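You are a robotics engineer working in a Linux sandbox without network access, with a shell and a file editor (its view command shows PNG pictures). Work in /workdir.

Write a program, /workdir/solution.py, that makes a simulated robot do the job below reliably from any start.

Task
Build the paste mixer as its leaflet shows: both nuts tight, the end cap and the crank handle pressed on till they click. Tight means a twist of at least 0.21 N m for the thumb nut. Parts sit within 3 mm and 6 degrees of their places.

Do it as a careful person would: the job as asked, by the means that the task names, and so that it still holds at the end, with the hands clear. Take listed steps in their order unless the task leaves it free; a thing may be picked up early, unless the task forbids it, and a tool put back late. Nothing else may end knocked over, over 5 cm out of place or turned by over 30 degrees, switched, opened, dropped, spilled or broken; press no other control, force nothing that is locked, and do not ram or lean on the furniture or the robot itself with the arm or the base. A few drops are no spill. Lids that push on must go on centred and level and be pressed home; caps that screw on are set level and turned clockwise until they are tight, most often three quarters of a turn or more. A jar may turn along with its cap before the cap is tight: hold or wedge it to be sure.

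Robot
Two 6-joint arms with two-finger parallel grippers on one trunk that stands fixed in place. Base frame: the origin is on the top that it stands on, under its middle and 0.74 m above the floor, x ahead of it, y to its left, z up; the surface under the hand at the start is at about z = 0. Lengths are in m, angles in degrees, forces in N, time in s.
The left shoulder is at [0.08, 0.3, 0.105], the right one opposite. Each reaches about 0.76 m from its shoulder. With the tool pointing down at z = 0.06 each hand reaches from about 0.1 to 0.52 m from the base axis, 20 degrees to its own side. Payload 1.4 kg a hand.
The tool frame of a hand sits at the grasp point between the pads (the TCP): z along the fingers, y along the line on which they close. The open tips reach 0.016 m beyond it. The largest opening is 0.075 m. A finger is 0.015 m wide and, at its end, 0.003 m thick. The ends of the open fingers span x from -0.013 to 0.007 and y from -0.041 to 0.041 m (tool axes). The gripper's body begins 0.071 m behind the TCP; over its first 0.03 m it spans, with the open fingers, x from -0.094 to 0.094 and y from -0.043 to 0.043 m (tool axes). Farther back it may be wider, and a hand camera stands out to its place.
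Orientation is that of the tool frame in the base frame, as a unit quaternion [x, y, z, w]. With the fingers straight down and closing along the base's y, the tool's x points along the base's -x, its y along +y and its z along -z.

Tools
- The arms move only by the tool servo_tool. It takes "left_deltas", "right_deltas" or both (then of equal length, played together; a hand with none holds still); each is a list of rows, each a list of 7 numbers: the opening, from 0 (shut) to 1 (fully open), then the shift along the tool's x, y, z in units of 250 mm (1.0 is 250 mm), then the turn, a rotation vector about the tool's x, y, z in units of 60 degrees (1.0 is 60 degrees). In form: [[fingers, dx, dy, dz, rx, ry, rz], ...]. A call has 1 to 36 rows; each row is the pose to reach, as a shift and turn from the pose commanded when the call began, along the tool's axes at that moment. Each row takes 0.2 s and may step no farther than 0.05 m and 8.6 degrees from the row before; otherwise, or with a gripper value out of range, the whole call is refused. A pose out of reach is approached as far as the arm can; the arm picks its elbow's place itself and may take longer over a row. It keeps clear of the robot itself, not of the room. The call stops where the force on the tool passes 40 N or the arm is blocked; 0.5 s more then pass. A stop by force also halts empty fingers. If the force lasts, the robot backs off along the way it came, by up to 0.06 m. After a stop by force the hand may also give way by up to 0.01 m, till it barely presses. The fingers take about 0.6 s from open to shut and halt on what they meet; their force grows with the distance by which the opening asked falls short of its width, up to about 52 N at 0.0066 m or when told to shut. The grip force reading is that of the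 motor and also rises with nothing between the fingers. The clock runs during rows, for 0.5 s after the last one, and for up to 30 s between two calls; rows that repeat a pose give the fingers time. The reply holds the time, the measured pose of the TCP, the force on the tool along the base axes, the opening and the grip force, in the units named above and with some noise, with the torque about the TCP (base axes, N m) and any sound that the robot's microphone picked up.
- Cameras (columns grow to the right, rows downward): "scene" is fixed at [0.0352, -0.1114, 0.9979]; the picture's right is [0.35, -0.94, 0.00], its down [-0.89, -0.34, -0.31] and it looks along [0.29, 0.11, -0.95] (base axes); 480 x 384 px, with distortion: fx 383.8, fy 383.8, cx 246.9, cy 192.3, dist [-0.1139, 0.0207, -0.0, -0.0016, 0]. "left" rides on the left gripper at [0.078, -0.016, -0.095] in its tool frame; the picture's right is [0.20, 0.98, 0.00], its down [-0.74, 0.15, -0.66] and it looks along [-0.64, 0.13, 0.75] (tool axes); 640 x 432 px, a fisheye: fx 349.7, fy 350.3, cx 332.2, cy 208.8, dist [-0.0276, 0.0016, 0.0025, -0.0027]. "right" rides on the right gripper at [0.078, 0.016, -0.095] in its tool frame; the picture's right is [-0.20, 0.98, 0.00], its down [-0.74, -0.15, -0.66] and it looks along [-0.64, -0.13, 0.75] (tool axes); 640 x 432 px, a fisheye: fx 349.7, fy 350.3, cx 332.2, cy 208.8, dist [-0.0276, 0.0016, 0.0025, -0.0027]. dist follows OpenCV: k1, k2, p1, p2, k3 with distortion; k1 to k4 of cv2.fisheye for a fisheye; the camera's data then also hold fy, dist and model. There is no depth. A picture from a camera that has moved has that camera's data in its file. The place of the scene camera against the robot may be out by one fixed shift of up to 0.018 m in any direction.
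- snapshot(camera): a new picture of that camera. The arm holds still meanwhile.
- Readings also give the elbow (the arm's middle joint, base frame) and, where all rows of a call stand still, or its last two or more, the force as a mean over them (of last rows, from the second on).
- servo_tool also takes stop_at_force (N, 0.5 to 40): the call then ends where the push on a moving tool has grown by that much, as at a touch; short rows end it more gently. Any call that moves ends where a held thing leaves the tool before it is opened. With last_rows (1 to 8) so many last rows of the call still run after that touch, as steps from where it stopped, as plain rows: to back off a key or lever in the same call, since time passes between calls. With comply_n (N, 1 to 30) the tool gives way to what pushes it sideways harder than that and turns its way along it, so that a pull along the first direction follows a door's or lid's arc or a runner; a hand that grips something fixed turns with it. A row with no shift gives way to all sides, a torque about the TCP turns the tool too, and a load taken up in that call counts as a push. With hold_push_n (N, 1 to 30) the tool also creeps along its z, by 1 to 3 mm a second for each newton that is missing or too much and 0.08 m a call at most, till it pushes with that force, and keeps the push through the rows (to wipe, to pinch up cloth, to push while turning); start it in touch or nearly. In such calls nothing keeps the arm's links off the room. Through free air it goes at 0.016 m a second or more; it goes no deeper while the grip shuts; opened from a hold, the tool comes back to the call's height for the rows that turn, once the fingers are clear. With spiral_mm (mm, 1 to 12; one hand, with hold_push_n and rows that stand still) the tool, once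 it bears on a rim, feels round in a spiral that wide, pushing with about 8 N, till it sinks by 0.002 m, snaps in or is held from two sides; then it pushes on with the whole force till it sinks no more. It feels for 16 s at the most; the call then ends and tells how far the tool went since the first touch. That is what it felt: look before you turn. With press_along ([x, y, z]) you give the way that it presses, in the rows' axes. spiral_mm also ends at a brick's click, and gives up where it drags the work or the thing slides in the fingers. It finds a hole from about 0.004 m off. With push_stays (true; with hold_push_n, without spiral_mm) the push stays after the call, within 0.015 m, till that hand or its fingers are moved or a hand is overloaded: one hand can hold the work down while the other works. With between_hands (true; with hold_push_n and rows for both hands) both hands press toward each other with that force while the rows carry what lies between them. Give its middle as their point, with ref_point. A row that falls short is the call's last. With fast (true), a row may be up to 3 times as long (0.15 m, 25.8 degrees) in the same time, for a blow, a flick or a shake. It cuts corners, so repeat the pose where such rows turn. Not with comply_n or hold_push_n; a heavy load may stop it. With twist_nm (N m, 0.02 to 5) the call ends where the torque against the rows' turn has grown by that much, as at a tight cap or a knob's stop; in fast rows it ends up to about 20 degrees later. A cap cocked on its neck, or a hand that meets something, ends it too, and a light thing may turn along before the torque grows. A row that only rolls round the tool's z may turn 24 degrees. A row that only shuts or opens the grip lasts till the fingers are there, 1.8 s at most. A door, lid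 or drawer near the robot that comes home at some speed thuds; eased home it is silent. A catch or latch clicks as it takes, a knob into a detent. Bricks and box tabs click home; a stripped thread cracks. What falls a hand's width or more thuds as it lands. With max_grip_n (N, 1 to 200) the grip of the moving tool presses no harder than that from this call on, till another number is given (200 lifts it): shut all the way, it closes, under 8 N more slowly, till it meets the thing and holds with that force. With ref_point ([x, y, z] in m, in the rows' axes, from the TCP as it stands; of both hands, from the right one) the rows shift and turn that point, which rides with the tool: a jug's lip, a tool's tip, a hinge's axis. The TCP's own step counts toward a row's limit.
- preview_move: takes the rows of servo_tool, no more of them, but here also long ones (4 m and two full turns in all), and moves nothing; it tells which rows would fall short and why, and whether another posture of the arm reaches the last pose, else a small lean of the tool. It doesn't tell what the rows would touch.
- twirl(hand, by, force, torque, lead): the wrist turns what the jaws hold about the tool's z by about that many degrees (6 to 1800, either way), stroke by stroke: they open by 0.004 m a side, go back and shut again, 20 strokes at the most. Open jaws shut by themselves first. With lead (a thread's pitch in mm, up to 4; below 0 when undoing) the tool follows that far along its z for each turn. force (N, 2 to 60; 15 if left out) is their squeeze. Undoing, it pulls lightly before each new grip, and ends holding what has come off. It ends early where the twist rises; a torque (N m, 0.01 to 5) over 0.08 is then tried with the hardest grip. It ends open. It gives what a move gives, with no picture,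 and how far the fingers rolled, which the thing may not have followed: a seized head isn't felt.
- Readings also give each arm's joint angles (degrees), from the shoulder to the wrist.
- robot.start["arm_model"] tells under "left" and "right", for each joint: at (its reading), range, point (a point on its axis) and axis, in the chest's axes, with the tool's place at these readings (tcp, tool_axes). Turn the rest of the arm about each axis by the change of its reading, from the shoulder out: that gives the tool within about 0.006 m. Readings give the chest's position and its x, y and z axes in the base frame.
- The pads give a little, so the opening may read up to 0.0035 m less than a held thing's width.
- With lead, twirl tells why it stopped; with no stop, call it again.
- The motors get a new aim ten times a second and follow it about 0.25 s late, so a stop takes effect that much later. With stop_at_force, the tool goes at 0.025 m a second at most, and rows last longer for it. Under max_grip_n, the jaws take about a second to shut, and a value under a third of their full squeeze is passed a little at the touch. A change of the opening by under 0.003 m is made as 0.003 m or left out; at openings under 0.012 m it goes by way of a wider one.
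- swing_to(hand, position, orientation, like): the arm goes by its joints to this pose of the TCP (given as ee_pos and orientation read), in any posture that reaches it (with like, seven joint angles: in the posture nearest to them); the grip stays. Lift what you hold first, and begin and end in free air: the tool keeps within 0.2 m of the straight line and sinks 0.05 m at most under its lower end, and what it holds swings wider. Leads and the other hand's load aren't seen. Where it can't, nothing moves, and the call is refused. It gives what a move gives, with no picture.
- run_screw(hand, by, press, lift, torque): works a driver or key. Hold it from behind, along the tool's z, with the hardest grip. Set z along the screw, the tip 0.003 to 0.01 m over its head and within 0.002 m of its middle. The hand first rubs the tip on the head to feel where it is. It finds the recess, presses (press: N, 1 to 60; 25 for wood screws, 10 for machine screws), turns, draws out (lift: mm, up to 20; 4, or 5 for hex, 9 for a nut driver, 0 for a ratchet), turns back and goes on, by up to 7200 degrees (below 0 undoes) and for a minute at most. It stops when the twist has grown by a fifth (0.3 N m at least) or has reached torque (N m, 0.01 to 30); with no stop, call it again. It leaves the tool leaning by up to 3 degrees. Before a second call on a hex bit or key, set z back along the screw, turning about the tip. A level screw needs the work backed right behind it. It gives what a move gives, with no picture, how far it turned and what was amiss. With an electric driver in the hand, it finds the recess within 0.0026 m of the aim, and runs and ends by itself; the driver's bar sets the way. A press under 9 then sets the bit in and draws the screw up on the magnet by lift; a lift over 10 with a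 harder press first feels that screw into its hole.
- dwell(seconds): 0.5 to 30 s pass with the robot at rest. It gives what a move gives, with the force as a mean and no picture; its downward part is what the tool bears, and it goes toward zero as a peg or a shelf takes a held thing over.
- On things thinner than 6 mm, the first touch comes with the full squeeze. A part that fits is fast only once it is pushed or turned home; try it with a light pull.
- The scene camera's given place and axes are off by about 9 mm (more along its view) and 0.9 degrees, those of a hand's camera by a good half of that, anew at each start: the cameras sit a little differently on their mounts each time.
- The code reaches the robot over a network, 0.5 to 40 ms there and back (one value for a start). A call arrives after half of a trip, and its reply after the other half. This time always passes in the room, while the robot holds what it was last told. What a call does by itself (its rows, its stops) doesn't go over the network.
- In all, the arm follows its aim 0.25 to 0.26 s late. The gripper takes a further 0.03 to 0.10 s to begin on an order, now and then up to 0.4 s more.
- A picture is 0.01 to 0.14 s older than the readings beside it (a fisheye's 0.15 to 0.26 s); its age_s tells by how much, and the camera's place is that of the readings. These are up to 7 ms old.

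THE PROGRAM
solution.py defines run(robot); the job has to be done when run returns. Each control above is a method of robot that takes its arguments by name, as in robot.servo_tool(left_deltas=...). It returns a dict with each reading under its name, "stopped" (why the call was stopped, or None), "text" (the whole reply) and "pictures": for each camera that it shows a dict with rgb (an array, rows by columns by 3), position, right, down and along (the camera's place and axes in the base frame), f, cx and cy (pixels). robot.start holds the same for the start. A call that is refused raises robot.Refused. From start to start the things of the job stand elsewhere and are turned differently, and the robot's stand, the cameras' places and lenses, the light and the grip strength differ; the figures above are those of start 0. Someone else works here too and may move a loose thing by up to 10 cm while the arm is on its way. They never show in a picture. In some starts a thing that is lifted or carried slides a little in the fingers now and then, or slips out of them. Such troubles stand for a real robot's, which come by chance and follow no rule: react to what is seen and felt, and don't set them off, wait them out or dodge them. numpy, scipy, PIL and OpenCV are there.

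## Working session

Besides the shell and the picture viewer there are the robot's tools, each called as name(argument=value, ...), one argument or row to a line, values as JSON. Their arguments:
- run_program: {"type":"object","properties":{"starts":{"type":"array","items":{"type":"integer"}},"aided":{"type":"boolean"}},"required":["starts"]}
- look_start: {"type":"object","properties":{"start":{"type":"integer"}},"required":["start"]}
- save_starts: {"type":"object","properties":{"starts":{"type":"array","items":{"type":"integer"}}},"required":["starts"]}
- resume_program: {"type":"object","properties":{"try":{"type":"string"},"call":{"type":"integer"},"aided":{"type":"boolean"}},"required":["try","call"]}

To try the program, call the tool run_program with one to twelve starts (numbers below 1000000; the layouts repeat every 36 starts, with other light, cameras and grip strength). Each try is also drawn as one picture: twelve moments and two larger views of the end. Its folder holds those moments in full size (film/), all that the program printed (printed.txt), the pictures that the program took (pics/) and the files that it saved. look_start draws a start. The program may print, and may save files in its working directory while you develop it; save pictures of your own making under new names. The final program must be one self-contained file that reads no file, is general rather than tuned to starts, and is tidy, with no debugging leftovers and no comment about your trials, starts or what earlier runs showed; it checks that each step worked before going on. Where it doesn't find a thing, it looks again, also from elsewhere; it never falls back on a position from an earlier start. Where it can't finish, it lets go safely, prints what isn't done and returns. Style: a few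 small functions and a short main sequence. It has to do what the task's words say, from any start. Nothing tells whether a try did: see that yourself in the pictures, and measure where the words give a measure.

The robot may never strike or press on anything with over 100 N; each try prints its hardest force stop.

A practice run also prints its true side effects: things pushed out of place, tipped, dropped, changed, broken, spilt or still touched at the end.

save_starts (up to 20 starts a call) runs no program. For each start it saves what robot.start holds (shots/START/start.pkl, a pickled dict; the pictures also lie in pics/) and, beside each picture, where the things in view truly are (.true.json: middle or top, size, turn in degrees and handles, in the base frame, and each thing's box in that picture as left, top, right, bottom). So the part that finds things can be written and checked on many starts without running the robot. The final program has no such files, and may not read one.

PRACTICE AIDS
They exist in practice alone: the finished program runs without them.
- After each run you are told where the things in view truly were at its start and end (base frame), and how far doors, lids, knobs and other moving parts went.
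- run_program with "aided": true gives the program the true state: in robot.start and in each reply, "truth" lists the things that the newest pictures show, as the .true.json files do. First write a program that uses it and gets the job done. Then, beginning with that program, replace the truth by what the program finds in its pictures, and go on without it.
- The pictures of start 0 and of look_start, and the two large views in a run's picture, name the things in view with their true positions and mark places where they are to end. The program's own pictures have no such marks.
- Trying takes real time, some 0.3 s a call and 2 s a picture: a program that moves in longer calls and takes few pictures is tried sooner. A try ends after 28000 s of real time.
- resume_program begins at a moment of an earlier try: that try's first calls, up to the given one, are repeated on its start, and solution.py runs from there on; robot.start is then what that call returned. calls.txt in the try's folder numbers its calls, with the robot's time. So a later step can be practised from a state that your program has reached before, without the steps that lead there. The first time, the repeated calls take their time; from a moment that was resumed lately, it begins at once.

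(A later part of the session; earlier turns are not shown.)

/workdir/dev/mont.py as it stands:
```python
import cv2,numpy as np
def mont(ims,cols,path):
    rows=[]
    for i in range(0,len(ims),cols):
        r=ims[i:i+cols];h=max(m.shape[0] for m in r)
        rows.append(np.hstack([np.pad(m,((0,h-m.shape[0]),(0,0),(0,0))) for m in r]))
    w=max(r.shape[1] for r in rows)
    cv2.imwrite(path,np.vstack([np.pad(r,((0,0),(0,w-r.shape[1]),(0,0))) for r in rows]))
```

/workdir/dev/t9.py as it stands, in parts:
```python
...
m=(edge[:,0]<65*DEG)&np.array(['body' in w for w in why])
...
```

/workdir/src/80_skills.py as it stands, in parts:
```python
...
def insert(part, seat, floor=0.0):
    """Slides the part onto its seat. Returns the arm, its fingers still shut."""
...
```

run_program(
  starts=[473,474,475,476,477,478,479,480,481,482,483,484],
)

```text
start 473: the program ran to its end; ended at 1338 s after 1193 calls; force stops 0; side effects: none; picture: runs/056_start473/film.png
truly, at the start (base frame, m): mixer base middle [0.355, -0.07, 0.066], turned -90.0 degrees; mixer bowl middle [0.158, 0.135, 0.024], turned 8.0 degrees; gear deck middle [0.396, 0.192, 0.025], turned -94.0 degrees; gear cover middle [0.477, 0.187, 0.015], turned -94.0 degrees; long sleeve middle [0.261, 0.127, 0.028], turned -134.0 degrees; short sleeve middle [0.345, -0.308, 0.015], turned -58.0 degrees; beater middle [0.59, -0.409, 0.013], turned 111.0 degrees; small gear middle [0.252, -0.254, 0.01], turned 169.0 degrees; long sleeve middle [0.22, -0.135, 0.028], turned -21.0 degrees; short sleeve middle [0.48, -0.008, 0.015], turned -121.0 degrees; beater middle [0.134, -0.437, 0.013], turned 81.0 degrees; small gear middle [0.205, -0.338, 0.01], turned -157.0 degrees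; drive gear middle [0.408, -0.417, 0.035], turned -11.0 degrees; crank arm middle [0.074, -0.165, 0.015], turned -5.0 degrees; thumb nut middle [0.464, -0.187, 0.007], turned 19.0 degrees; crank handle middle [0.516, -0.078, 0.011], turned -38.0 degrees
truly, at the end (base frame, m): mixer base middle [0.355, -0.07, 0.066], turned -90.0 degrees; mixer bowl middle [0.354, -0.07, 0.04], turned -37.0 degrees; gear deck middle [0.355, -0.07, 0.085], turned -90.0 degrees; gear cover middle [0.355, -0.07, 0.11], turned -90.0 degrees; long sleeve middle [0.355, 0.034, 0.044], turned -146.0 degrees; short sleeve middle [0.355, -0.174, 0.093], turned 31.0 degrees; beater middle [0.355, -0.051, 0.064], turned 29.0 degrees; small gear middle [0.355, -0.088, 0.095], turned 135.0 degrees; long sleeve middle [0.355, -0.174, 0.044], turned 38.0 degrees; short sleeve middle [0.355, 0.034, 0.093], turned -91.0 degrees; beater middle [0.355, -0.088, 0.064], turned 134.0 degrees; small gear middle [0.355, -0.052, 0.095], turned -65.0 degrees; drive gear middle [0.355, -0.132, 0.121], turned 2.0 degrees; crank arm middle [0.356, -0.155, 0.148], turned -88.0 degrees; thumb nut middle [0.355, -0.174, 0.12], turned -18.0 degrees; thumb nut middle [0.355, 0.034, 0.12], turned 34.0 degrees
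Setback: the small gear cannot reach its place in this grip
The paste mixer is built.

start 474: the program ran to its end; ended at 1485 s after 1298 calls; force stops 0; side effects: none; picture: runs/056_start474/film.png
truly, at the start (base frame, m): mixer base middle [0.355, 0.13, 0.066], turned -90.0 degrees; mixer bowl middle [0.276, 0.35, 0.024], turned -89.0 degrees; gear deck middle [0.395, 0.398, 0.025], turned -98.0 degrees; gear cover middle [0.476, 0.386, 0.015], turned -98.0 degrees; long sleeve middle [0.461, 0.114, 0.028], turned 16.0 degrees; beater middle [0.473, -0.256, 0.013], turned 156.0 degrees; small gear middle [0.189, -0.179, 0.01], turned 163.0 degrees; long sleeve middle [0.515, 0.176, 0.028], turned -55.0 degrees; beater middle [0.433, -0.036, 0.013], turned -38.0 degrees; small gear middle [0.261, -0.039, 0.01], turned 42.0 degrees; drive gear middle [0.469, 0.057, 0.035], turned 174.0 degrees; crank arm middle [0.366, -0.058, 0.015], turned -71.0 degrees; thumb nut middle [0.162, 0.28, 0.007], turned 138.0 degrees; thumb nut middle [0.316, -0.13, 0.007], turned -89.0 degrees; end cap middle [0.196, -0.267, 0.007], turned 179.0 degrees; plate rest middle [0.434, 0.392, 0.006], turned -98.0 degrees
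truly, at the end (base frame, m): mixer base middle [0.355, 0.13, 0.066], turned -90.0 degrees; mixer bowl middle [0.355, 0.13, 0.04], turned -117.0 degrees; gear deck middle [0.355, 0.13, 0.085], turned -90.0 degrees; gear cover middle [0.355, 0.13, 0.11], turned -90.0 degrees; short sleeve middle [0.355, 0.026, 0.093], turned -28.0 degrees; long sleeve middle [0.355, 0.026, 0.044], turned -85.0 degrees; drive gear middle [0.355, 0.068, 0.12], turned 180.0 degrees; crank arm middle [0.356, 0.046, 0.148], turned -90.0 degrees; thumb nut middle [0.355, 0.234, 0.12], turned 44.0 degrees; thumb nut middle [0.355, 0.026, 0.12], turned -80.0 degrees; crank handle middle [0.356, 0.022, 0.157], turned -108.0 degrees; end cap middle [0.356, 0.068, 0.153], turned -121.0 degrees; column middle [0.265, -0.435, 0.024], turned -90.0 degrees; boiler middle [0.27, -0.54, 0.033], turned -90.0 degrees; dome middle [0.365, -0.455, 0.029], turned -90.0 degrees; plate rest middle [0.435, 0.392, 0.006], turned -98.0 degrees
Setback: the handle was not where it had been seen
Setback: the handle does not go down
The paste mixer is built.

start 475: the program ran to its end; ended at 1253 s after 1123 calls; force stops 0; side effects: none; picture: runs/056_start475/film.png
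truly, at the start (base frame, m): mixer base middle [0.346, -0.016, 0.066], turned -92.0 degrees; mixer bowl middle [0.227, 0.202, 0.024], turned 170.0 degrees; gear deck middle [0.399, 0.319, 0.024], turned 97.0 degrees; gear cover middle [0.476, 0.268, 0.015], turned -90.0 degrees; long sleeve middle [0.236, 0.09, 0.028], turned 42.0 degrees; short sleeve middle [0.153, -0.152, 0.015], turned 147.0 degrees; beater middle [0.338, -0.186, 0.013], turned 77.0 degrees; small gear middle [0.141, -0.235, 0.01], turned -164.0 degrees; long sleeve middle [0.246, -0.019, 0.028], turned -147.0 degrees; short sleeve middle [0.416, 0.148, 0.015], turned 178.0 degrees; beater middle [0.278, -0.237, 0.013], turned -109.0 degrees; small gear middle [0.477, 0.021, 0.01], turned 132.0 degrees; bush middle [0.21, 0.034, 0.004], turned 146.0 degrees; drive gear middle [0.429, -0.486, 0.035], turned -113.0 degrees; crank arm middle [0.346, -0.308, 0.015], turned 54.0 degrees; thumb nut middle [0.21, -0.084, 0.007], turned 111.0 degrees
truly, at the end (base frame, m): mixer base middle [0.346, -0.016, 0.066], turned -92.0 degrees; mixer bowl middle [0.346, -0.015, 0.04], turned 167.0 degrees; gear deck middle [0.346, -0.016, 0.085], turned -92.0 degrees; gear cover middle [0.346, -0.015, 0.11], turned -92.0 degrees; long sleeve middle [0.349, 0.089, 0.044], turned 41.0 degrees; short sleeve middle [0.343, -0.12, 0.093], turned 100.0 degrees; beater middle [0.347, 0.002, 0.064], turned 118.0 degrees; small gear middle [0.347, 0.001, 0.095], turned -62.0 degrees; long sleeve middle [0.343, -0.12, 0.044], turned 167.0 degrees; short sleeve middle [0.349, 0.089, 0.093], turned 177.0 degrees; beater middle [0.345, -0.035, 0.064], turned -104.0 degrees; small gear middle [0.345, -0.034, 0.095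], turned 73.0 degrees; drive gear middle [0.344, -0.077, 0.12], turned -2.0 degrees; crank arm middle [0.344, -0.098, 0.148], turned -92.0 degrees; thumb nut middle [0.343, -0.12, 0.12], turned 71.0 degrees; thumb nut middle [0.349, 0.088, 0.12], turned 69.0 degrees
Setback: the small gear was not where it had been seen
The paste mixer is built.

start 476: the program ran to its end; ended at 1251 s after 1106 calls; force stops 0; side effects: none; picture: runs/056_start476/film.png
truly, at the start (base frame, m): mixer base middle [0.355, 0.03, 0.066], turned -90.0 degrees; mixer bowl middle [0.224, 0.305, 0.024], turned 85.0 degrees; gear deck middle [0.39, 0.315, 0.025], turned -93.0 degrees; gear cover middle [0.471, 0.31, 0.015], turned -93.0 degrees; long sleeve middle [0.46, 0.154, 0.028], turned -96.0 degrees; short sleeve middle [0.218, 0.095, 0.015], turned -10.0 degrees; beater middle [0.372, -0.212, 0.013], turned 158.0 degrees; small gear middle [0.329, -0.364, 0.01], turned 64.0 degrees; long sleeve middle [0.232, -0.036, 0.028], turned 10.0 degrees; short sleeve middle [0.362, -0.298, 0.015], turned 57.0 degrees; beater middle [0.117, -0.129, 0.013], turned 93.0 degrees; small gear middle [0.561, -0.223, 0.01], turned 59.0 degrees; bush middle [0.223, 0.199, 0.004], turned -11.0 degrees; drive gear middle [0.214, -0.406, 0.035], turned -122.0 degrees; crank arm middle [0.166, -0.053, 0.015], turned 8.0 degrees; thumb nut middle [0.496, -0.005, 0.007], turned -20.0 degrees
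truly, at the end (base frame, m): mixer base middle [0.355, 0.03, 0.066], turned -90.0 degrees; mixer bowl middle [0.355, 0.03, 0.04], turned -36.0 degrees; gear deck middle [0.354, 0.03, 0.085], turned -90.0 degrees; gear cover middle [0.355, 0.029, 0.11], turned -90.0 degrees; long sleeve middle [0.355, 0.134, 0.044], turned -96.0 degrees; short sleeve middle [0.355, 0.134, 0.093], turned -24.0 degrees; beater middle [0.355, 0.048, 0.064], turned 59.0 degrees; small gear middle [0.354, 0.048, 0.095], turned 148.0 degrees; long sleeve middle [0.355, -0.074, 0.044], turned -34.0 degrees; short sleeve middle [0.354, -0.074, 0.093], turned 132.0 degrees; beater middle [0.354, 0.012, 0.064], turned 135.0 degrees; small gear middle [0.354, 0.012, 0.095], turned 44.0 degrees; drive gear middle [0.354, -0.033, 0.121], turned -90.0 degrees; crank arm middle [0.355, -0.055, 0.148], turned -90.0 degrees; thumb nut middle [0.355, 0.134, 0.12], turned -12.0 degrees; thumb nut middle [0.355, -0.074, 0.12], turned 90.0 degrees
Setback: the cap was not where it had been seen
The paste mixer is built.

start 477: the program ran to its end; ended at 1280 s after 1138 calls; force stops 0; side effects: none; picture: runs/056_start477/film.png
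truly, at the start (base frame, m): mixer base middle [0.353, 0.135, 0.066], turned -89.0 degrees; mixer bowl middle [0.246, 0.358, 0.024], turned 14.0 degrees; gear deck middle [0.395, 0.437, 0.025], turned -85.0 degrees; gear cover middle [0.477, 0.444, 0.015], turned -85.0 degrees; long sleeve middle [0.162, 0.05, 0.028], turned 100.0 degrees; short sleeve middle [0.507, 0.029, 0.015], turned 170.0 degrees; beater middle [0.227, 0.107, 0.013], turned -4.0 degrees; small gear middle [0.198, -0.045, 0.01], turned 69.0 degrees; short sleeve middle [0.49, 0.217, 0.015], turned -72.0 degrees; beater middle [0.492, -0.255, 0.013], turned 117.0 degrees; small gear middle [0.229, 0.234, 0.01], turned -179.0 degrees; bush middle [0.324, -0.164, 0.004], turned -96.0 degrees; drive gear middle [0.336, -0.078, 0.035], turned 47.0 degrees; crank arm middle [0.26, -0.133, 0.015], turned -74.0 degrees; thumb nut middle [0.195, -0.128, 0.007], turned 129.0 degrees; crank handle middle [0.552, -0.144, 0.011], turned -157.0 degrees
truly, at the end (base frame, m): mixer base middle [0.353, 0.135, 0.066], turned -89.0 degrees; mixer bowl middle [0.353, 0.135, 0.04], turned -107.0 degrees; gear deck middle [0.354, 0.135, 0.085], turned -89.0 degrees; gear cover middle [0.354, 0.135, 0.11], turned -89.0 degrees; short sleeve middle [0.355, 0.031, 0.093], turned 142.0 degrees; long sleeve middle [0.356, 0.031, 0.044], turned 143.0 degrees; short sleeve middle [0.351, 0.239, 0.093], turned -41.0 degrees; drive gear middle [0.355, 0.073, 0.121], turned 90.0 degrees; crank arm middle [0.354, 0.05, 0.148], turned -90.0 degrees; thumb nut middle [0.351, 0.239, 0.12], turned 150.0 degrees; thumb nut middle [0.355, 0.031, 0.12], turned 138.0 degrees; crank handle middle [0.354, 0.026, 0.156],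 turned 164.0 degrees; end cap middle [0.355, 0.071, 0.153], turned 73.0 degrees; column middle [0.265, -0.435, 0.024], turned -90.0 degrees; boiler middle [0.27, -0.54, 0.033], turned -90.0 degrees; dome middle [0.365, -0.455, 0.029], turned -90.0 degrees
Setback: the beater is not in the fingers
The paste mixer is built.

start 478: the program ran to its end; ended at 1282 s after 1136 calls; force stops 0; side effects: none; picture: runs/056_start478/film.png
truly, at the start (base frame, m): mixer base middle [0.348, -0.193, 0.066], turned 89.0 degrees; mixer bowl middle [0.162, 0.143, 0.024], turned -72.0 degrees; gear deck middle [0.418, 0.215, 0.025], turned -90.0 degrees; gear cover middle [0.5, 0.214, 0.015], turned -90.0 degrees; long sleeve middle [0.483, -0.172, 0.028], turned -163.0 degrees; short sleeve middle [0.228, -0.201, 0.015], turned -37.0 degrees; beater middle [0.375, -0.421, 0.013], turned 113.0 degrees; small gear middle [0.307, -0.506, 0.01], turned -88.0 degrees; long sleeve middle [0.326, 0.11, 0.028], turned -31.0 degrees; short sleeve middle [0.17, 0.034, 0.015], turned -158.0 degrees; beater middle [0.214, -0.441, 0.013], turned -117.0 degrees; small gear middle [0.302, -0.431, 0.01], turned 175.0 degrees; bush middle [0.346, 0.069, 0.004], turned -81.0 degrees; drive gear middle [0.082, -0.062, 0.035], turned -103.0 degrees; crank arm middle [0.547, -0.383, 0.015], turned 147.0 degrees; thumb nut middle [0.357, -0.002, 0.007], turned 66.0 degrees
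truly, at the end (base frame, m): mixer base middle [0.348, -0.193, 0.066], turned 89.0 degrees; mixer bowl middle [0.348, -0.194, 0.04], turned -103.0 degrees; gear deck middle [0.349, -0.194, 0.085], turned -91.0 degrees; gear cover middle [0.348, -0.193, 0.11], turned -91.0 degrees; long sleeve middle [0.351, -0.089, 0.044], turned -164.0 degrees; short sleeve middle [0.351, -0.089, 0.093], turned -98.0 degrees; beater middle [0.349, -0.176, 0.064], turned 89.0 degrees; small gear middle [0.348, -0.176, 0.095], turned -2.0 degrees; long sleeve middle [0.346, -0.297, 0.044], turned -64.0 degrees; short sleeve middle [0.346, -0.297, 0.093], turned 66.0 degrees; beater middle [0.348, -0.212, 0.064], turned 44.0 degrees; small gear middle [0.348, -0.212, 0.095], turned -136.0 degrees; drive gear middle [0.347, -0.255, 0.12], turned -91.0 degrees; crank arm middle [0.347, -0.277, 0.148], turned -91.0 degrees; thumb nut middle [0.351, -0.089, 0.12], turned 45.0 degrees; thumb nut middle [0.346, -0.297, 0.12], turned 52.0 degrees
The paste mixer is built.

start 479: the program ran to its end; ended at 1308 s after 1162 calls; force stops 0; side effects: none; picture: runs/056_start479/film.png
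truly, at the start (base frame, m): mixer base middle [0.31, 0.037, 0.066], turned 91.0 degrees; mixer bowl middle [0.202, 0.34, 0.024], turned 48.0 degrees; gear deck middle [0.414, 0.304, 0.025], turned -91.0 degrees; gear cover middle [0.496, 0.303, 0.015], turned -91.0 degrees; long sleeve middle [0.285, 0.222, 0.028], turned 124.0 degrees; beater middle [0.329, -0.194, 0.013], turned 76.0 degrees; long sleeve middle [0.419, -0.03, 0.028], turned -11.0 degrees; short sleeve middle [0.143, 0.104, 0.015], turned -26.0 degrees; beater middle [0.465, 0.124, 0.013], turned 9.0 degrees; small gear middle [0.384, -0.314, 0.01], turned -168.0 degrees; bush middle [0.305, -0.344, 0.004], turned 101.0 degrees; drive gear middle [0.251, -0.263, 0.035], turned 178.0 degrees; crank arm middle [0.545, -0.198, 0.015], turned -174.0 degrees; thumb nut middle [0.32, -0.14, 0.007], turned 0.0 degrees; thumb nut middle [0.375, -0.173, 0.007], turned -162.0 degrees; crank handle middle [0.26, -0.158, 0.011], turned 179.0 degrees
truly, at the end (base frame, m): mixer base middle [0.31, 0.037, 0.066], turned 91.0 degrees; mixer bowl middle [0.31, 0.037, 0.04], turned 51.0 degrees; gear deck middle [0.31, 0.038, 0.085], turned -89.0 degrees; gear cover middle [0.31, 0.038, 0.11], turned -89.0 degrees; short sleeve middle [0.311, -0.067, 0.093], turned -117.0 degrees; small gear middle [0.311, 0.02, 0.095], turned 46.0 degrees; long sleeve middle [0.312, -0.067, 0.044], turned -25.0 degrees; short sleeve middle [0.309, 0.142, 0.093], turned 65.0 degrees; small gear middle [0.31, 0.057, 0.095], turned -89.0 degrees; drive gear middle [0.312, -0.024, 0.121], turned -88.0 degrees; crank arm middle [0.312, -0.047, 0.148], turned -88.0 degrees; thumb nut middle [0.309, 0.141, 0.12], turned -39.0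 degrees; thumb nut middle [0.312, -0.067, 0.12], turned -137.0 degrees; crank handle middle [0.313, -0.071, 0.156], turned -73.0 degrees; end cap middle [0.312, -0.026, 0.153], turned 68.0 degrees; column middle [0.265, -0.535, 0.024], turned -90.0 degrees
Setback: the fingers met something wider than the small gear
Setback: the crank was not where it had been seen
The paste mixer is built.

start 480: the program ran to its end; ended at 1342 s after 1183 calls; force stops 0; side effects: none; picture: runs/056_start480/film.png
truly, at the start (base frame, m): mixer base middle [0.361, 0.081, 0.066], turned -92.0 degrees; mixer bowl middle [0.204, 0.352, 0.024], turned 0.0 degrees; gear deck middle [0.41, 0.376, 0.025], turned -86.0 degrees; gear cover middle [0.491, 0.383, 0.015], turned -86.0 degrees; long sleeve middle [0.139, -0.039, 0.028], turned 21.0 degrees; short sleeve middle [0.345, 0.378, 0.015], turned -15.0 degrees; beater middle [0.486, 0.094, 0.013], turned 137.0 degrees; small gear middle [0.363, -0.162, 0.01], turned 58.0 degrees; long sleeve middle [0.205, 0.201, 0.028], turned -160.0 degrees; short sleeve middle [0.291, -0.151, 0.015], turned 104.0 degrees; beater middle [0.261, -0.093, 0.013], turned 95.0 degrees; small gear middle [0.168, 0.117, 0.01], turned -77.0 degrees; bush middle [0.075, -0.007, 0.004], turned 63.0 degrees; drive gear middle [0.216, -0.251, 0.035], turned 61.0 degrees; crank arm middle [0.491, -0.041, 0.015], turned -11.0 degrees; thumb nut middle [0.246, 0.069, 0.007], turned 22.0 degrees
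truly, at the end (base frame, m): mixer base middle [0.361, 0.081, 0.066], turned -92.0 degrees; mixer bowl middle [0.36, 0.081, 0.04], turned -138.0 degrees; gear deck middle [0.361, 0.081, 0.085], turned -92.0 degrees; gear cover middle [0.361, 0.081, 0.11], turned -92.0 degrees; long sleeve middle [0.358, -0.022, 0.044], turned -11.0 degrees; short sleeve middle [0.364, 0.185, 0.093], turned -47.0 degrees; beater middle [0.362, 0.1, 0.064], turned 88.0 degrees; small gear middle [0.363, 0.1, 0.095], turned 88.0 degrees; long sleeve middle [0.364, 0.186, 0.044], turned 137.0 degrees; small gear middle [0.36, 0.062, 0.095], turned -48.0 degrees; drive gear middle [0.359, 0.019, 0.121], turned 89.0 degrees; crank arm middle [0.359, -0.004, 0.148], turned -91.0 degrees; thumb nut middle [0.364, 0.185, 0.12], turned 44.0 degrees; thumb nut middle [0.358, -0.023, 0.12], turned 84.0 degrees; crank handle middle [0.359, -0.027, 0.156], turned -138.0 degrees; end cap middle [0.359, 0.018, 0.153], turned -112.0 degrees
Setback: the nut was not where it had been seen
Setback: the cap was not where it had been seen
The paste mixer is built.

start 481: the program ran to its end; ended at 1431 s after 1269 calls; force stops 0; side effects: none; picture: runs/056_start481/film.png
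truly, at the start (base frame, m): mixer base middle [0.355, 0.23, 0.066], turned -90.0 degrees; mixer bowl middle [0.164, 0.482, 0.024], turned -29.0 degrees; gear deck middle [0.394, 0.606, 0.025], turned -110.0 degrees; gear cover middle [0.464, 0.505, 0.015], turned -103.0 degrees; long sleeve middle [0.163, 0.244, 0.028], turned -87.0 degrees; short sleeve middle [0.247, 0.262, 0.015], turned 29.0 degrees; beater middle [0.148, 0.004, 0.013], turned -145.0 degrees; small gear middle [0.33, -0.165, 0.01], turned -152.0 degrees; long sleeve middle [0.233, 0.337, 0.028], turned -61.0 degrees; short sleeve middle [0.134, -0.096, 0.015], turned 175.0 degrees; beater middle [0.247, 0.124, 0.013], turned -144.0 degrees; small gear middle [0.49, 0.171, 0.01], turned -43.0 degrees; bush middle [0.251, 0.028, 0.004], turned -113.0 degrees; drive gear middle [0.095, 0.12, 0.035], turned 16.0 degrees; crank arm middle [0.475, 0.275, 0.015], turned 113.0 degrees; thumb nut middle [0.382, 0.026, 0.007], turned -126.0 degrees
truly, at the end (base frame, m): mixer base middle [0.355, 0.23, 0.066], turned -90.0 degrees; mixer bowl middle [0.355, 0.23, 0.04], turned -103.0 degrees; gear deck middle [0.355, 0.23, 0.085], turned -90.0 degrees; gear cover middle [0.355, 0.231, 0.11], turned -90.0 degrees; drive gear middle [0.355, 0.169, 0.121], turned 1.0 degrees; crank arm middle [0.355, 0.146, 0.148], turned -89.0 degrees; thumb nut middle [0.355, 0.334, 0.12], turned -121.0 degrees; crank handle middle [0.356, 0.122, 0.156], turned -140.0 degrees; end cap middle [0.355, 0.167, 0.153], turned -21.0 degrees; column middle [0.265, -0.335, 0.024], turned -90.0 degrees; boiler middle [0.27, -0.44, 0.033], turned -90.0 degrees; dome middle [0.365, -0.355, 0.029], turned -90.0 degrees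; petal basket middle [0.375, -0.45, 0.025], turned -90.0 degrees; swan neck middle [0.465, -0.38, 0.058], turned -90.0 degrees; neck block middle [0.465, -0.395, 0.025], turned -90.0 degrees; plate rest middle [0.422, 0.514, 0.006], turned -103.0 degrees
Setback: the small gear was not where it had been seen
The paste mixer is built.

start 482: the program ran to its end; ended at 1226 s after 1094 calls; force stops 0; side effects: none; picture: runs/056_start482/film.png
truly, at the start (base frame, m): mixer base middle [0.298, 0.102, 0.066], turned -84.0 degrees; mixer bowl middle [0.236, 0.437, 0.024], turned 71.0 degrees; gear deck middle [0.397, 0.435, 0.025], turned -91.0 degrees; gear cover middle [0.479, 0.434, 0.015], turned -91.0 degrees; long sleeve middle [0.188, 0.171, 0.028], turned -163.0 degrees; short sleeve middle [0.233, 0.287, 0.015], turned 38.0 degrees; beater middle [0.429, -0.212, 0.013], turned -115.0 degrees; long sleeve middle [0.18, 0.019, 0.028], turned -131.0 degrees; short sleeve middle [0.43, 0.178, 0.015], turned 36.0 degrees; beater middle [0.441, -0.031, 0.013], turned 104.0 degrees; small gear middle [0.363, -0.335, 0.01], turned 49.0 degrees; bush middle [0.221, -0.219, 0.004], turned -101.0 degrees; drive gear middle [0.089, -0.143, 0.035], turned -36.0 degrees; crank arm middle [0.462, 0.244, 0.015], turned -81.0 degrees; thumb nut middle [0.098, 0.051, 0.007], turned 67.0 degrees; thumb nut middle [0.4, -0.107, 0.007], turned -99.0 degrees
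truly, at the end (base frame, m): mixer base middle [0.298, 0.102, 0.066], turned -84.0 degrees; mixer bowl middle [0.298, 0.102, 0.04], turned 19.0 degrees; gear deck middle [0.298, 0.102, 0.085], turned -84.0 degrees; gear cover middle [0.297, 0.103, 0.11], turned -84.0 degrees; long sleeve middle [0.288, 0.206, 0.044], turned 38.0 degrees; short sleeve middle [0.287, 0.206, 0.093], turned -47.0 degrees; beater middle [0.3, 0.084, 0.064], turned 110.0 degrees; small gear middle [0.3, 0.084, 0.095], turned 111.0 degrees; long sleeve middle [0.308, -0.001, 0.044], turned -140.0 degrees; short sleeve middle [0.308, -0.002, 0.093], turned 12.0 degrees; beater middle [0.296, 0.12, 0.064], turned 65.0 degrees; small gear middle [0.295, 0.12, 0.095], turned 156.0 degrees; drive gear middle [0.304, 0.041, 0.12], turned 6.0 degrees; crank arm middle [0.306, 0.019, 0.148], turned -84.0 degrees; thumb nut middle [0.287, 0.206, 0.12], turned 81.0 degrees; thumb nut middle [0.308, -0.001, 0.12], turned -59.0 degrees
Setback: the handle has not clicked
The paste mixer is built.

start 483: the program ran to its end; ended at 1298 s after 1138 calls; force stops 0; side effects: none; picture: runs/056_start483/film.png
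truly, at the start (base frame, m): mixer base middle [0.358, 0.134, 0.066], turned -85.0 degrees; mixer bowl middle [0.203, 0.421, 0.024], turned 174.0 degrees; gear deck middle [0.411, 0.423, 0.025], turned -86.0 degrees; gear cover middle [0.492, 0.429, 0.015], turned -86.0 degrees; long sleeve middle [0.22, 0.166, 0.028], turned -180.0 degrees; short sleeve middle [0.171, 0.06, 0.015], turned -91.0 degrees; beater middle [0.505, 0.19, 0.013], turned -73.0 degrees; small gear middle [0.059, -0.144, 0.01], turned -94.0 degrees; long sleeve middle [0.47, 0.075, 0.028], turned -24.0 degrees; short sleeve middle [0.261, -0.174, 0.015], turned -41.0 degrees; beater middle [0.292, -0.047, 0.013], turned 80.0 degrees; small gear middle [0.125, -0.06, 0.01], turned -90.0 degrees; drive gear middle [0.233, 0.087, 0.035], turned 26.0 degrees; crank arm middle [0.533, -0.152, 0.015], turned 99.0 degrees; thumb nut middle [0.252, -0.241, 0.007], turned 75.0 degrees; thumb nut middle [0.497, -0.266, 0.007], turned -94.0 degrees
truly, at the end (base frame, m): mixer base middle [0.358, 0.134, 0.066], turned -85.0 degrees; mixer bowl middle [0.358, 0.134, 0.04], turned 28.0 degrees; gear deck middle [0.358, 0.134, 0.085], turned -85.0 degrees; gear cover middle [0.359, 0.134, 0.11], turned -85.0 degrees; small gear middle [0.357, 0.153, 0.095], turned 5.0 degrees; long sleeve middle [0.368, 0.031, 0.044], turned -49.0 degrees; short sleeve middle [0.367, 0.03, 0.093], turned -51.0 degrees; small gear middle [0.36, 0.117, 0.095], turned -40.0 degrees; drive gear middle [0.364, 0.072, 0.121], turned 5.0 degrees; crank arm middle [0.366, 0.05, 0.148], turned -85.0 degrees; thumb nut middle [0.349, 0.238, 0.12], turned 117.0 degrees; thumb nut middle [0.367, 0.031, 0.12], turned -80.0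 degrees; crank handle middle [0.369, 0.026, 0.156], turned -65.0 degrees; end cap middle [0.365, 0.071, 0.153], turned -128.0 degrees; column middle [0.265, -0.435, 0.024], turned -90.0 degrees; boiler middle [0.27, -0.54, 0.033], turned -90.0 degrees
The paste mixer is built.

start 484: the program ran to its end; ended at 1285 s after 1148 calls; force stops 0; side effects: none; picture: runs/056_start484/film.png
truly, at the start (base frame, m): mixer base middle [0.355, 0.03, 0.066], turned -90.0 degrees; mixer bowl middle [0.285, 0.323, 0.024], turned -90.0 degrees; gear deck middle [0.414, 0.329, 0.025], turned -93.0 degrees; gear cover middle [0.495, 0.324, 0.015], turned -93.0 degrees; long sleeve middle [0.247, -0.116, 0.028], turned -106.0 degrees; short sleeve middle [0.102, -0.13, 0.015], turned -139.0 degrees; beater middle [0.478, -0.007, 0.013], turned 35.0 degrees; small gear middle [0.314, -0.208, 0.01], turned 20.0 degrees; long sleeve middle [0.255, -0.044, 0.028], turned 47.0 degrees; short sleeve middle [0.223, 0.152, 0.015], turned -127.0 degrees; beater middle [0.425, -0.314, 0.013], turned 107.0 degrees; small gear middle [0.319, -0.304, 0.01], turned 26.0 degrees; bush middle [0.379, -0.214, 0.004], turned -141.0 degrees; drive gear middle [0.409, -0.391, 0.035], turned 56.0 degrees; crank arm middle [0.201, -0.276, 0.015], turned 175.0 degrees; thumb nut middle [0.484, 0.125, 0.007], turned -15.0 degrees
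truly, at the end (base frame, m): mixer base middle [0.355, 0.03, 0.066], turned -90.0 degrees; mixer bowl middle [0.355, 0.029, 0.04], turned 165.0 degrees; gear deck middle [0.355, 0.03, 0.085], turned -90.0 degrees; gear cover middle [0.355, 0.03, 0.11], turned -90.0 degrees; long sleeve middle [0.355, -0.074, 0.044], turned -106.0 degrees; short sleeve middle [0.355, -0.074, 0.093], turned -65.0 degrees; drive gear middle [0.355, -0.032, 0.12], turned -180.0 degrees; crank arm middle [0.355, -0.054, 0.148], turned -90.0 degrees; thumb nut middle [0.355, 0.134, 0.12], turned -25.0 degrees; thumb nut middle [0.355, -0.074, 0.12], turned 102.0 degrees; crank handle middle [0.355, -0.077, 0.157], turned -166.0 degrees; end cap middle [0.355, -0.032, 0.153], turned 63.0 degrees; column middle [0.265, -0.535, 0.024], turned -90.0 degrees; dome middle [0.365, -0.555, 0.029], turned -90.0 degrees; plate rest middle [0.454, 0.327, 0.006], turned -93.0 degrees; boiler middle [0.27, -0.64, 0.033], turned -90.0 degrees
Setback: the beater was not where it had been seen
The paste mixer is built.
```

```bash
cd /workdir && ls runs/056_start473 runs/056_start473/film; head -5 runs/056_start473/calls.txt; for s in $(seq 473 484); do echo $s $(grep -ci "snap\b\|click\|thud\|crack" runs/056_start$s/calls.txt); done; python3 -c "
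import cv2;print(cv2.imread('runs/056_start473/film.png').shape)"
```

```text
runs/056_start473:
calls.txt
film
film.png
pics
printed.txt
solution.py

runs/056_start473/film:
00_0s.png
01_35s.png
02_89s.png
03_133s.png
04_222s.png
05_306s.png
06_473s.png
07_647s.png
08_795s.png
09_934s.png
10_1155s.png
11_1338s.png
1 2.8 s servo_tool
2 3.5 s servo_tool
3 4.5 s dwell
4 4.5 s snapshot
5 5.5 s servo_tool
473 0
474 0
475 0
476 0
477 0
478 0
479 0
480 0
481 0
482 0
483 0
484 0
(1000, 1280, 3)
```

View /workdir/runs/056_start482/film.png

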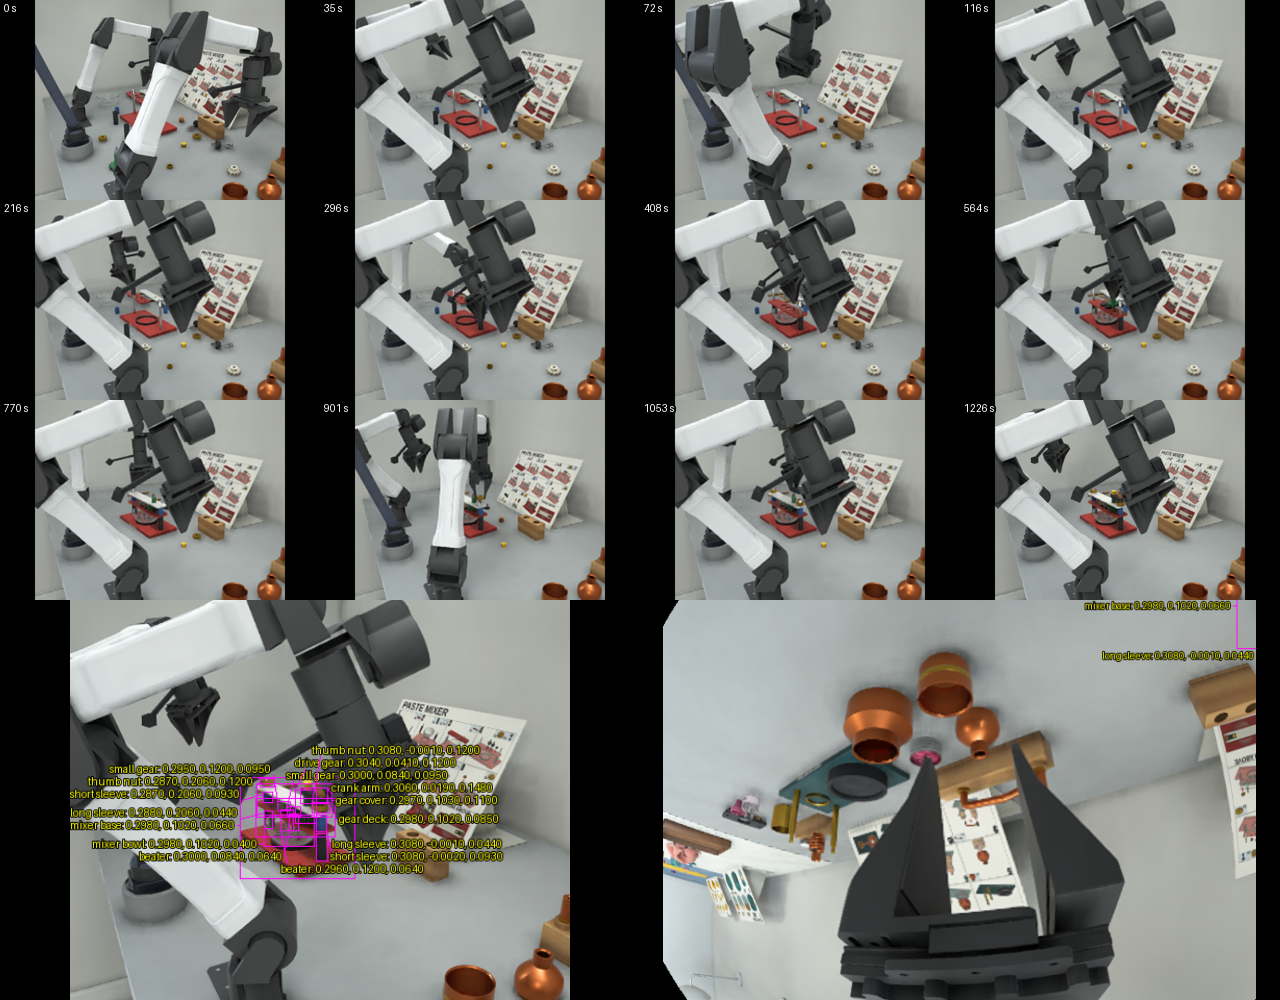

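```bash
cd /workdir && cat > dev/lastpics.py <<'E'
import sys,glob,os,cv2,numpy as np
sys.path.insert(0,'/workdir/dev')
from mont import mont
ims=[]
for d in sorted(glob.glob('/workdir/runs/%s_*'%sys.argv[1])):
    fs=sorted((f for f in glob.glob(d+'/pics/*.png') if 'scene' not in f),key=lambda f:int(os.path.basename(f).split('_')[0]))
    f=fs[int(sys.argv[2])]
    im=np.ascontiguousarray(cv2.imread(f)[::-1,::-1][60:420,130:500]); cv2.putText(im,d[-3:],(3,20),0,.7,(0,255,255),2); ims.append(im)
mont(ims,4,'/workdir/view/m.png')
E
python3 dev/lastpics.py 056 -2
```

```text
(no output)
```

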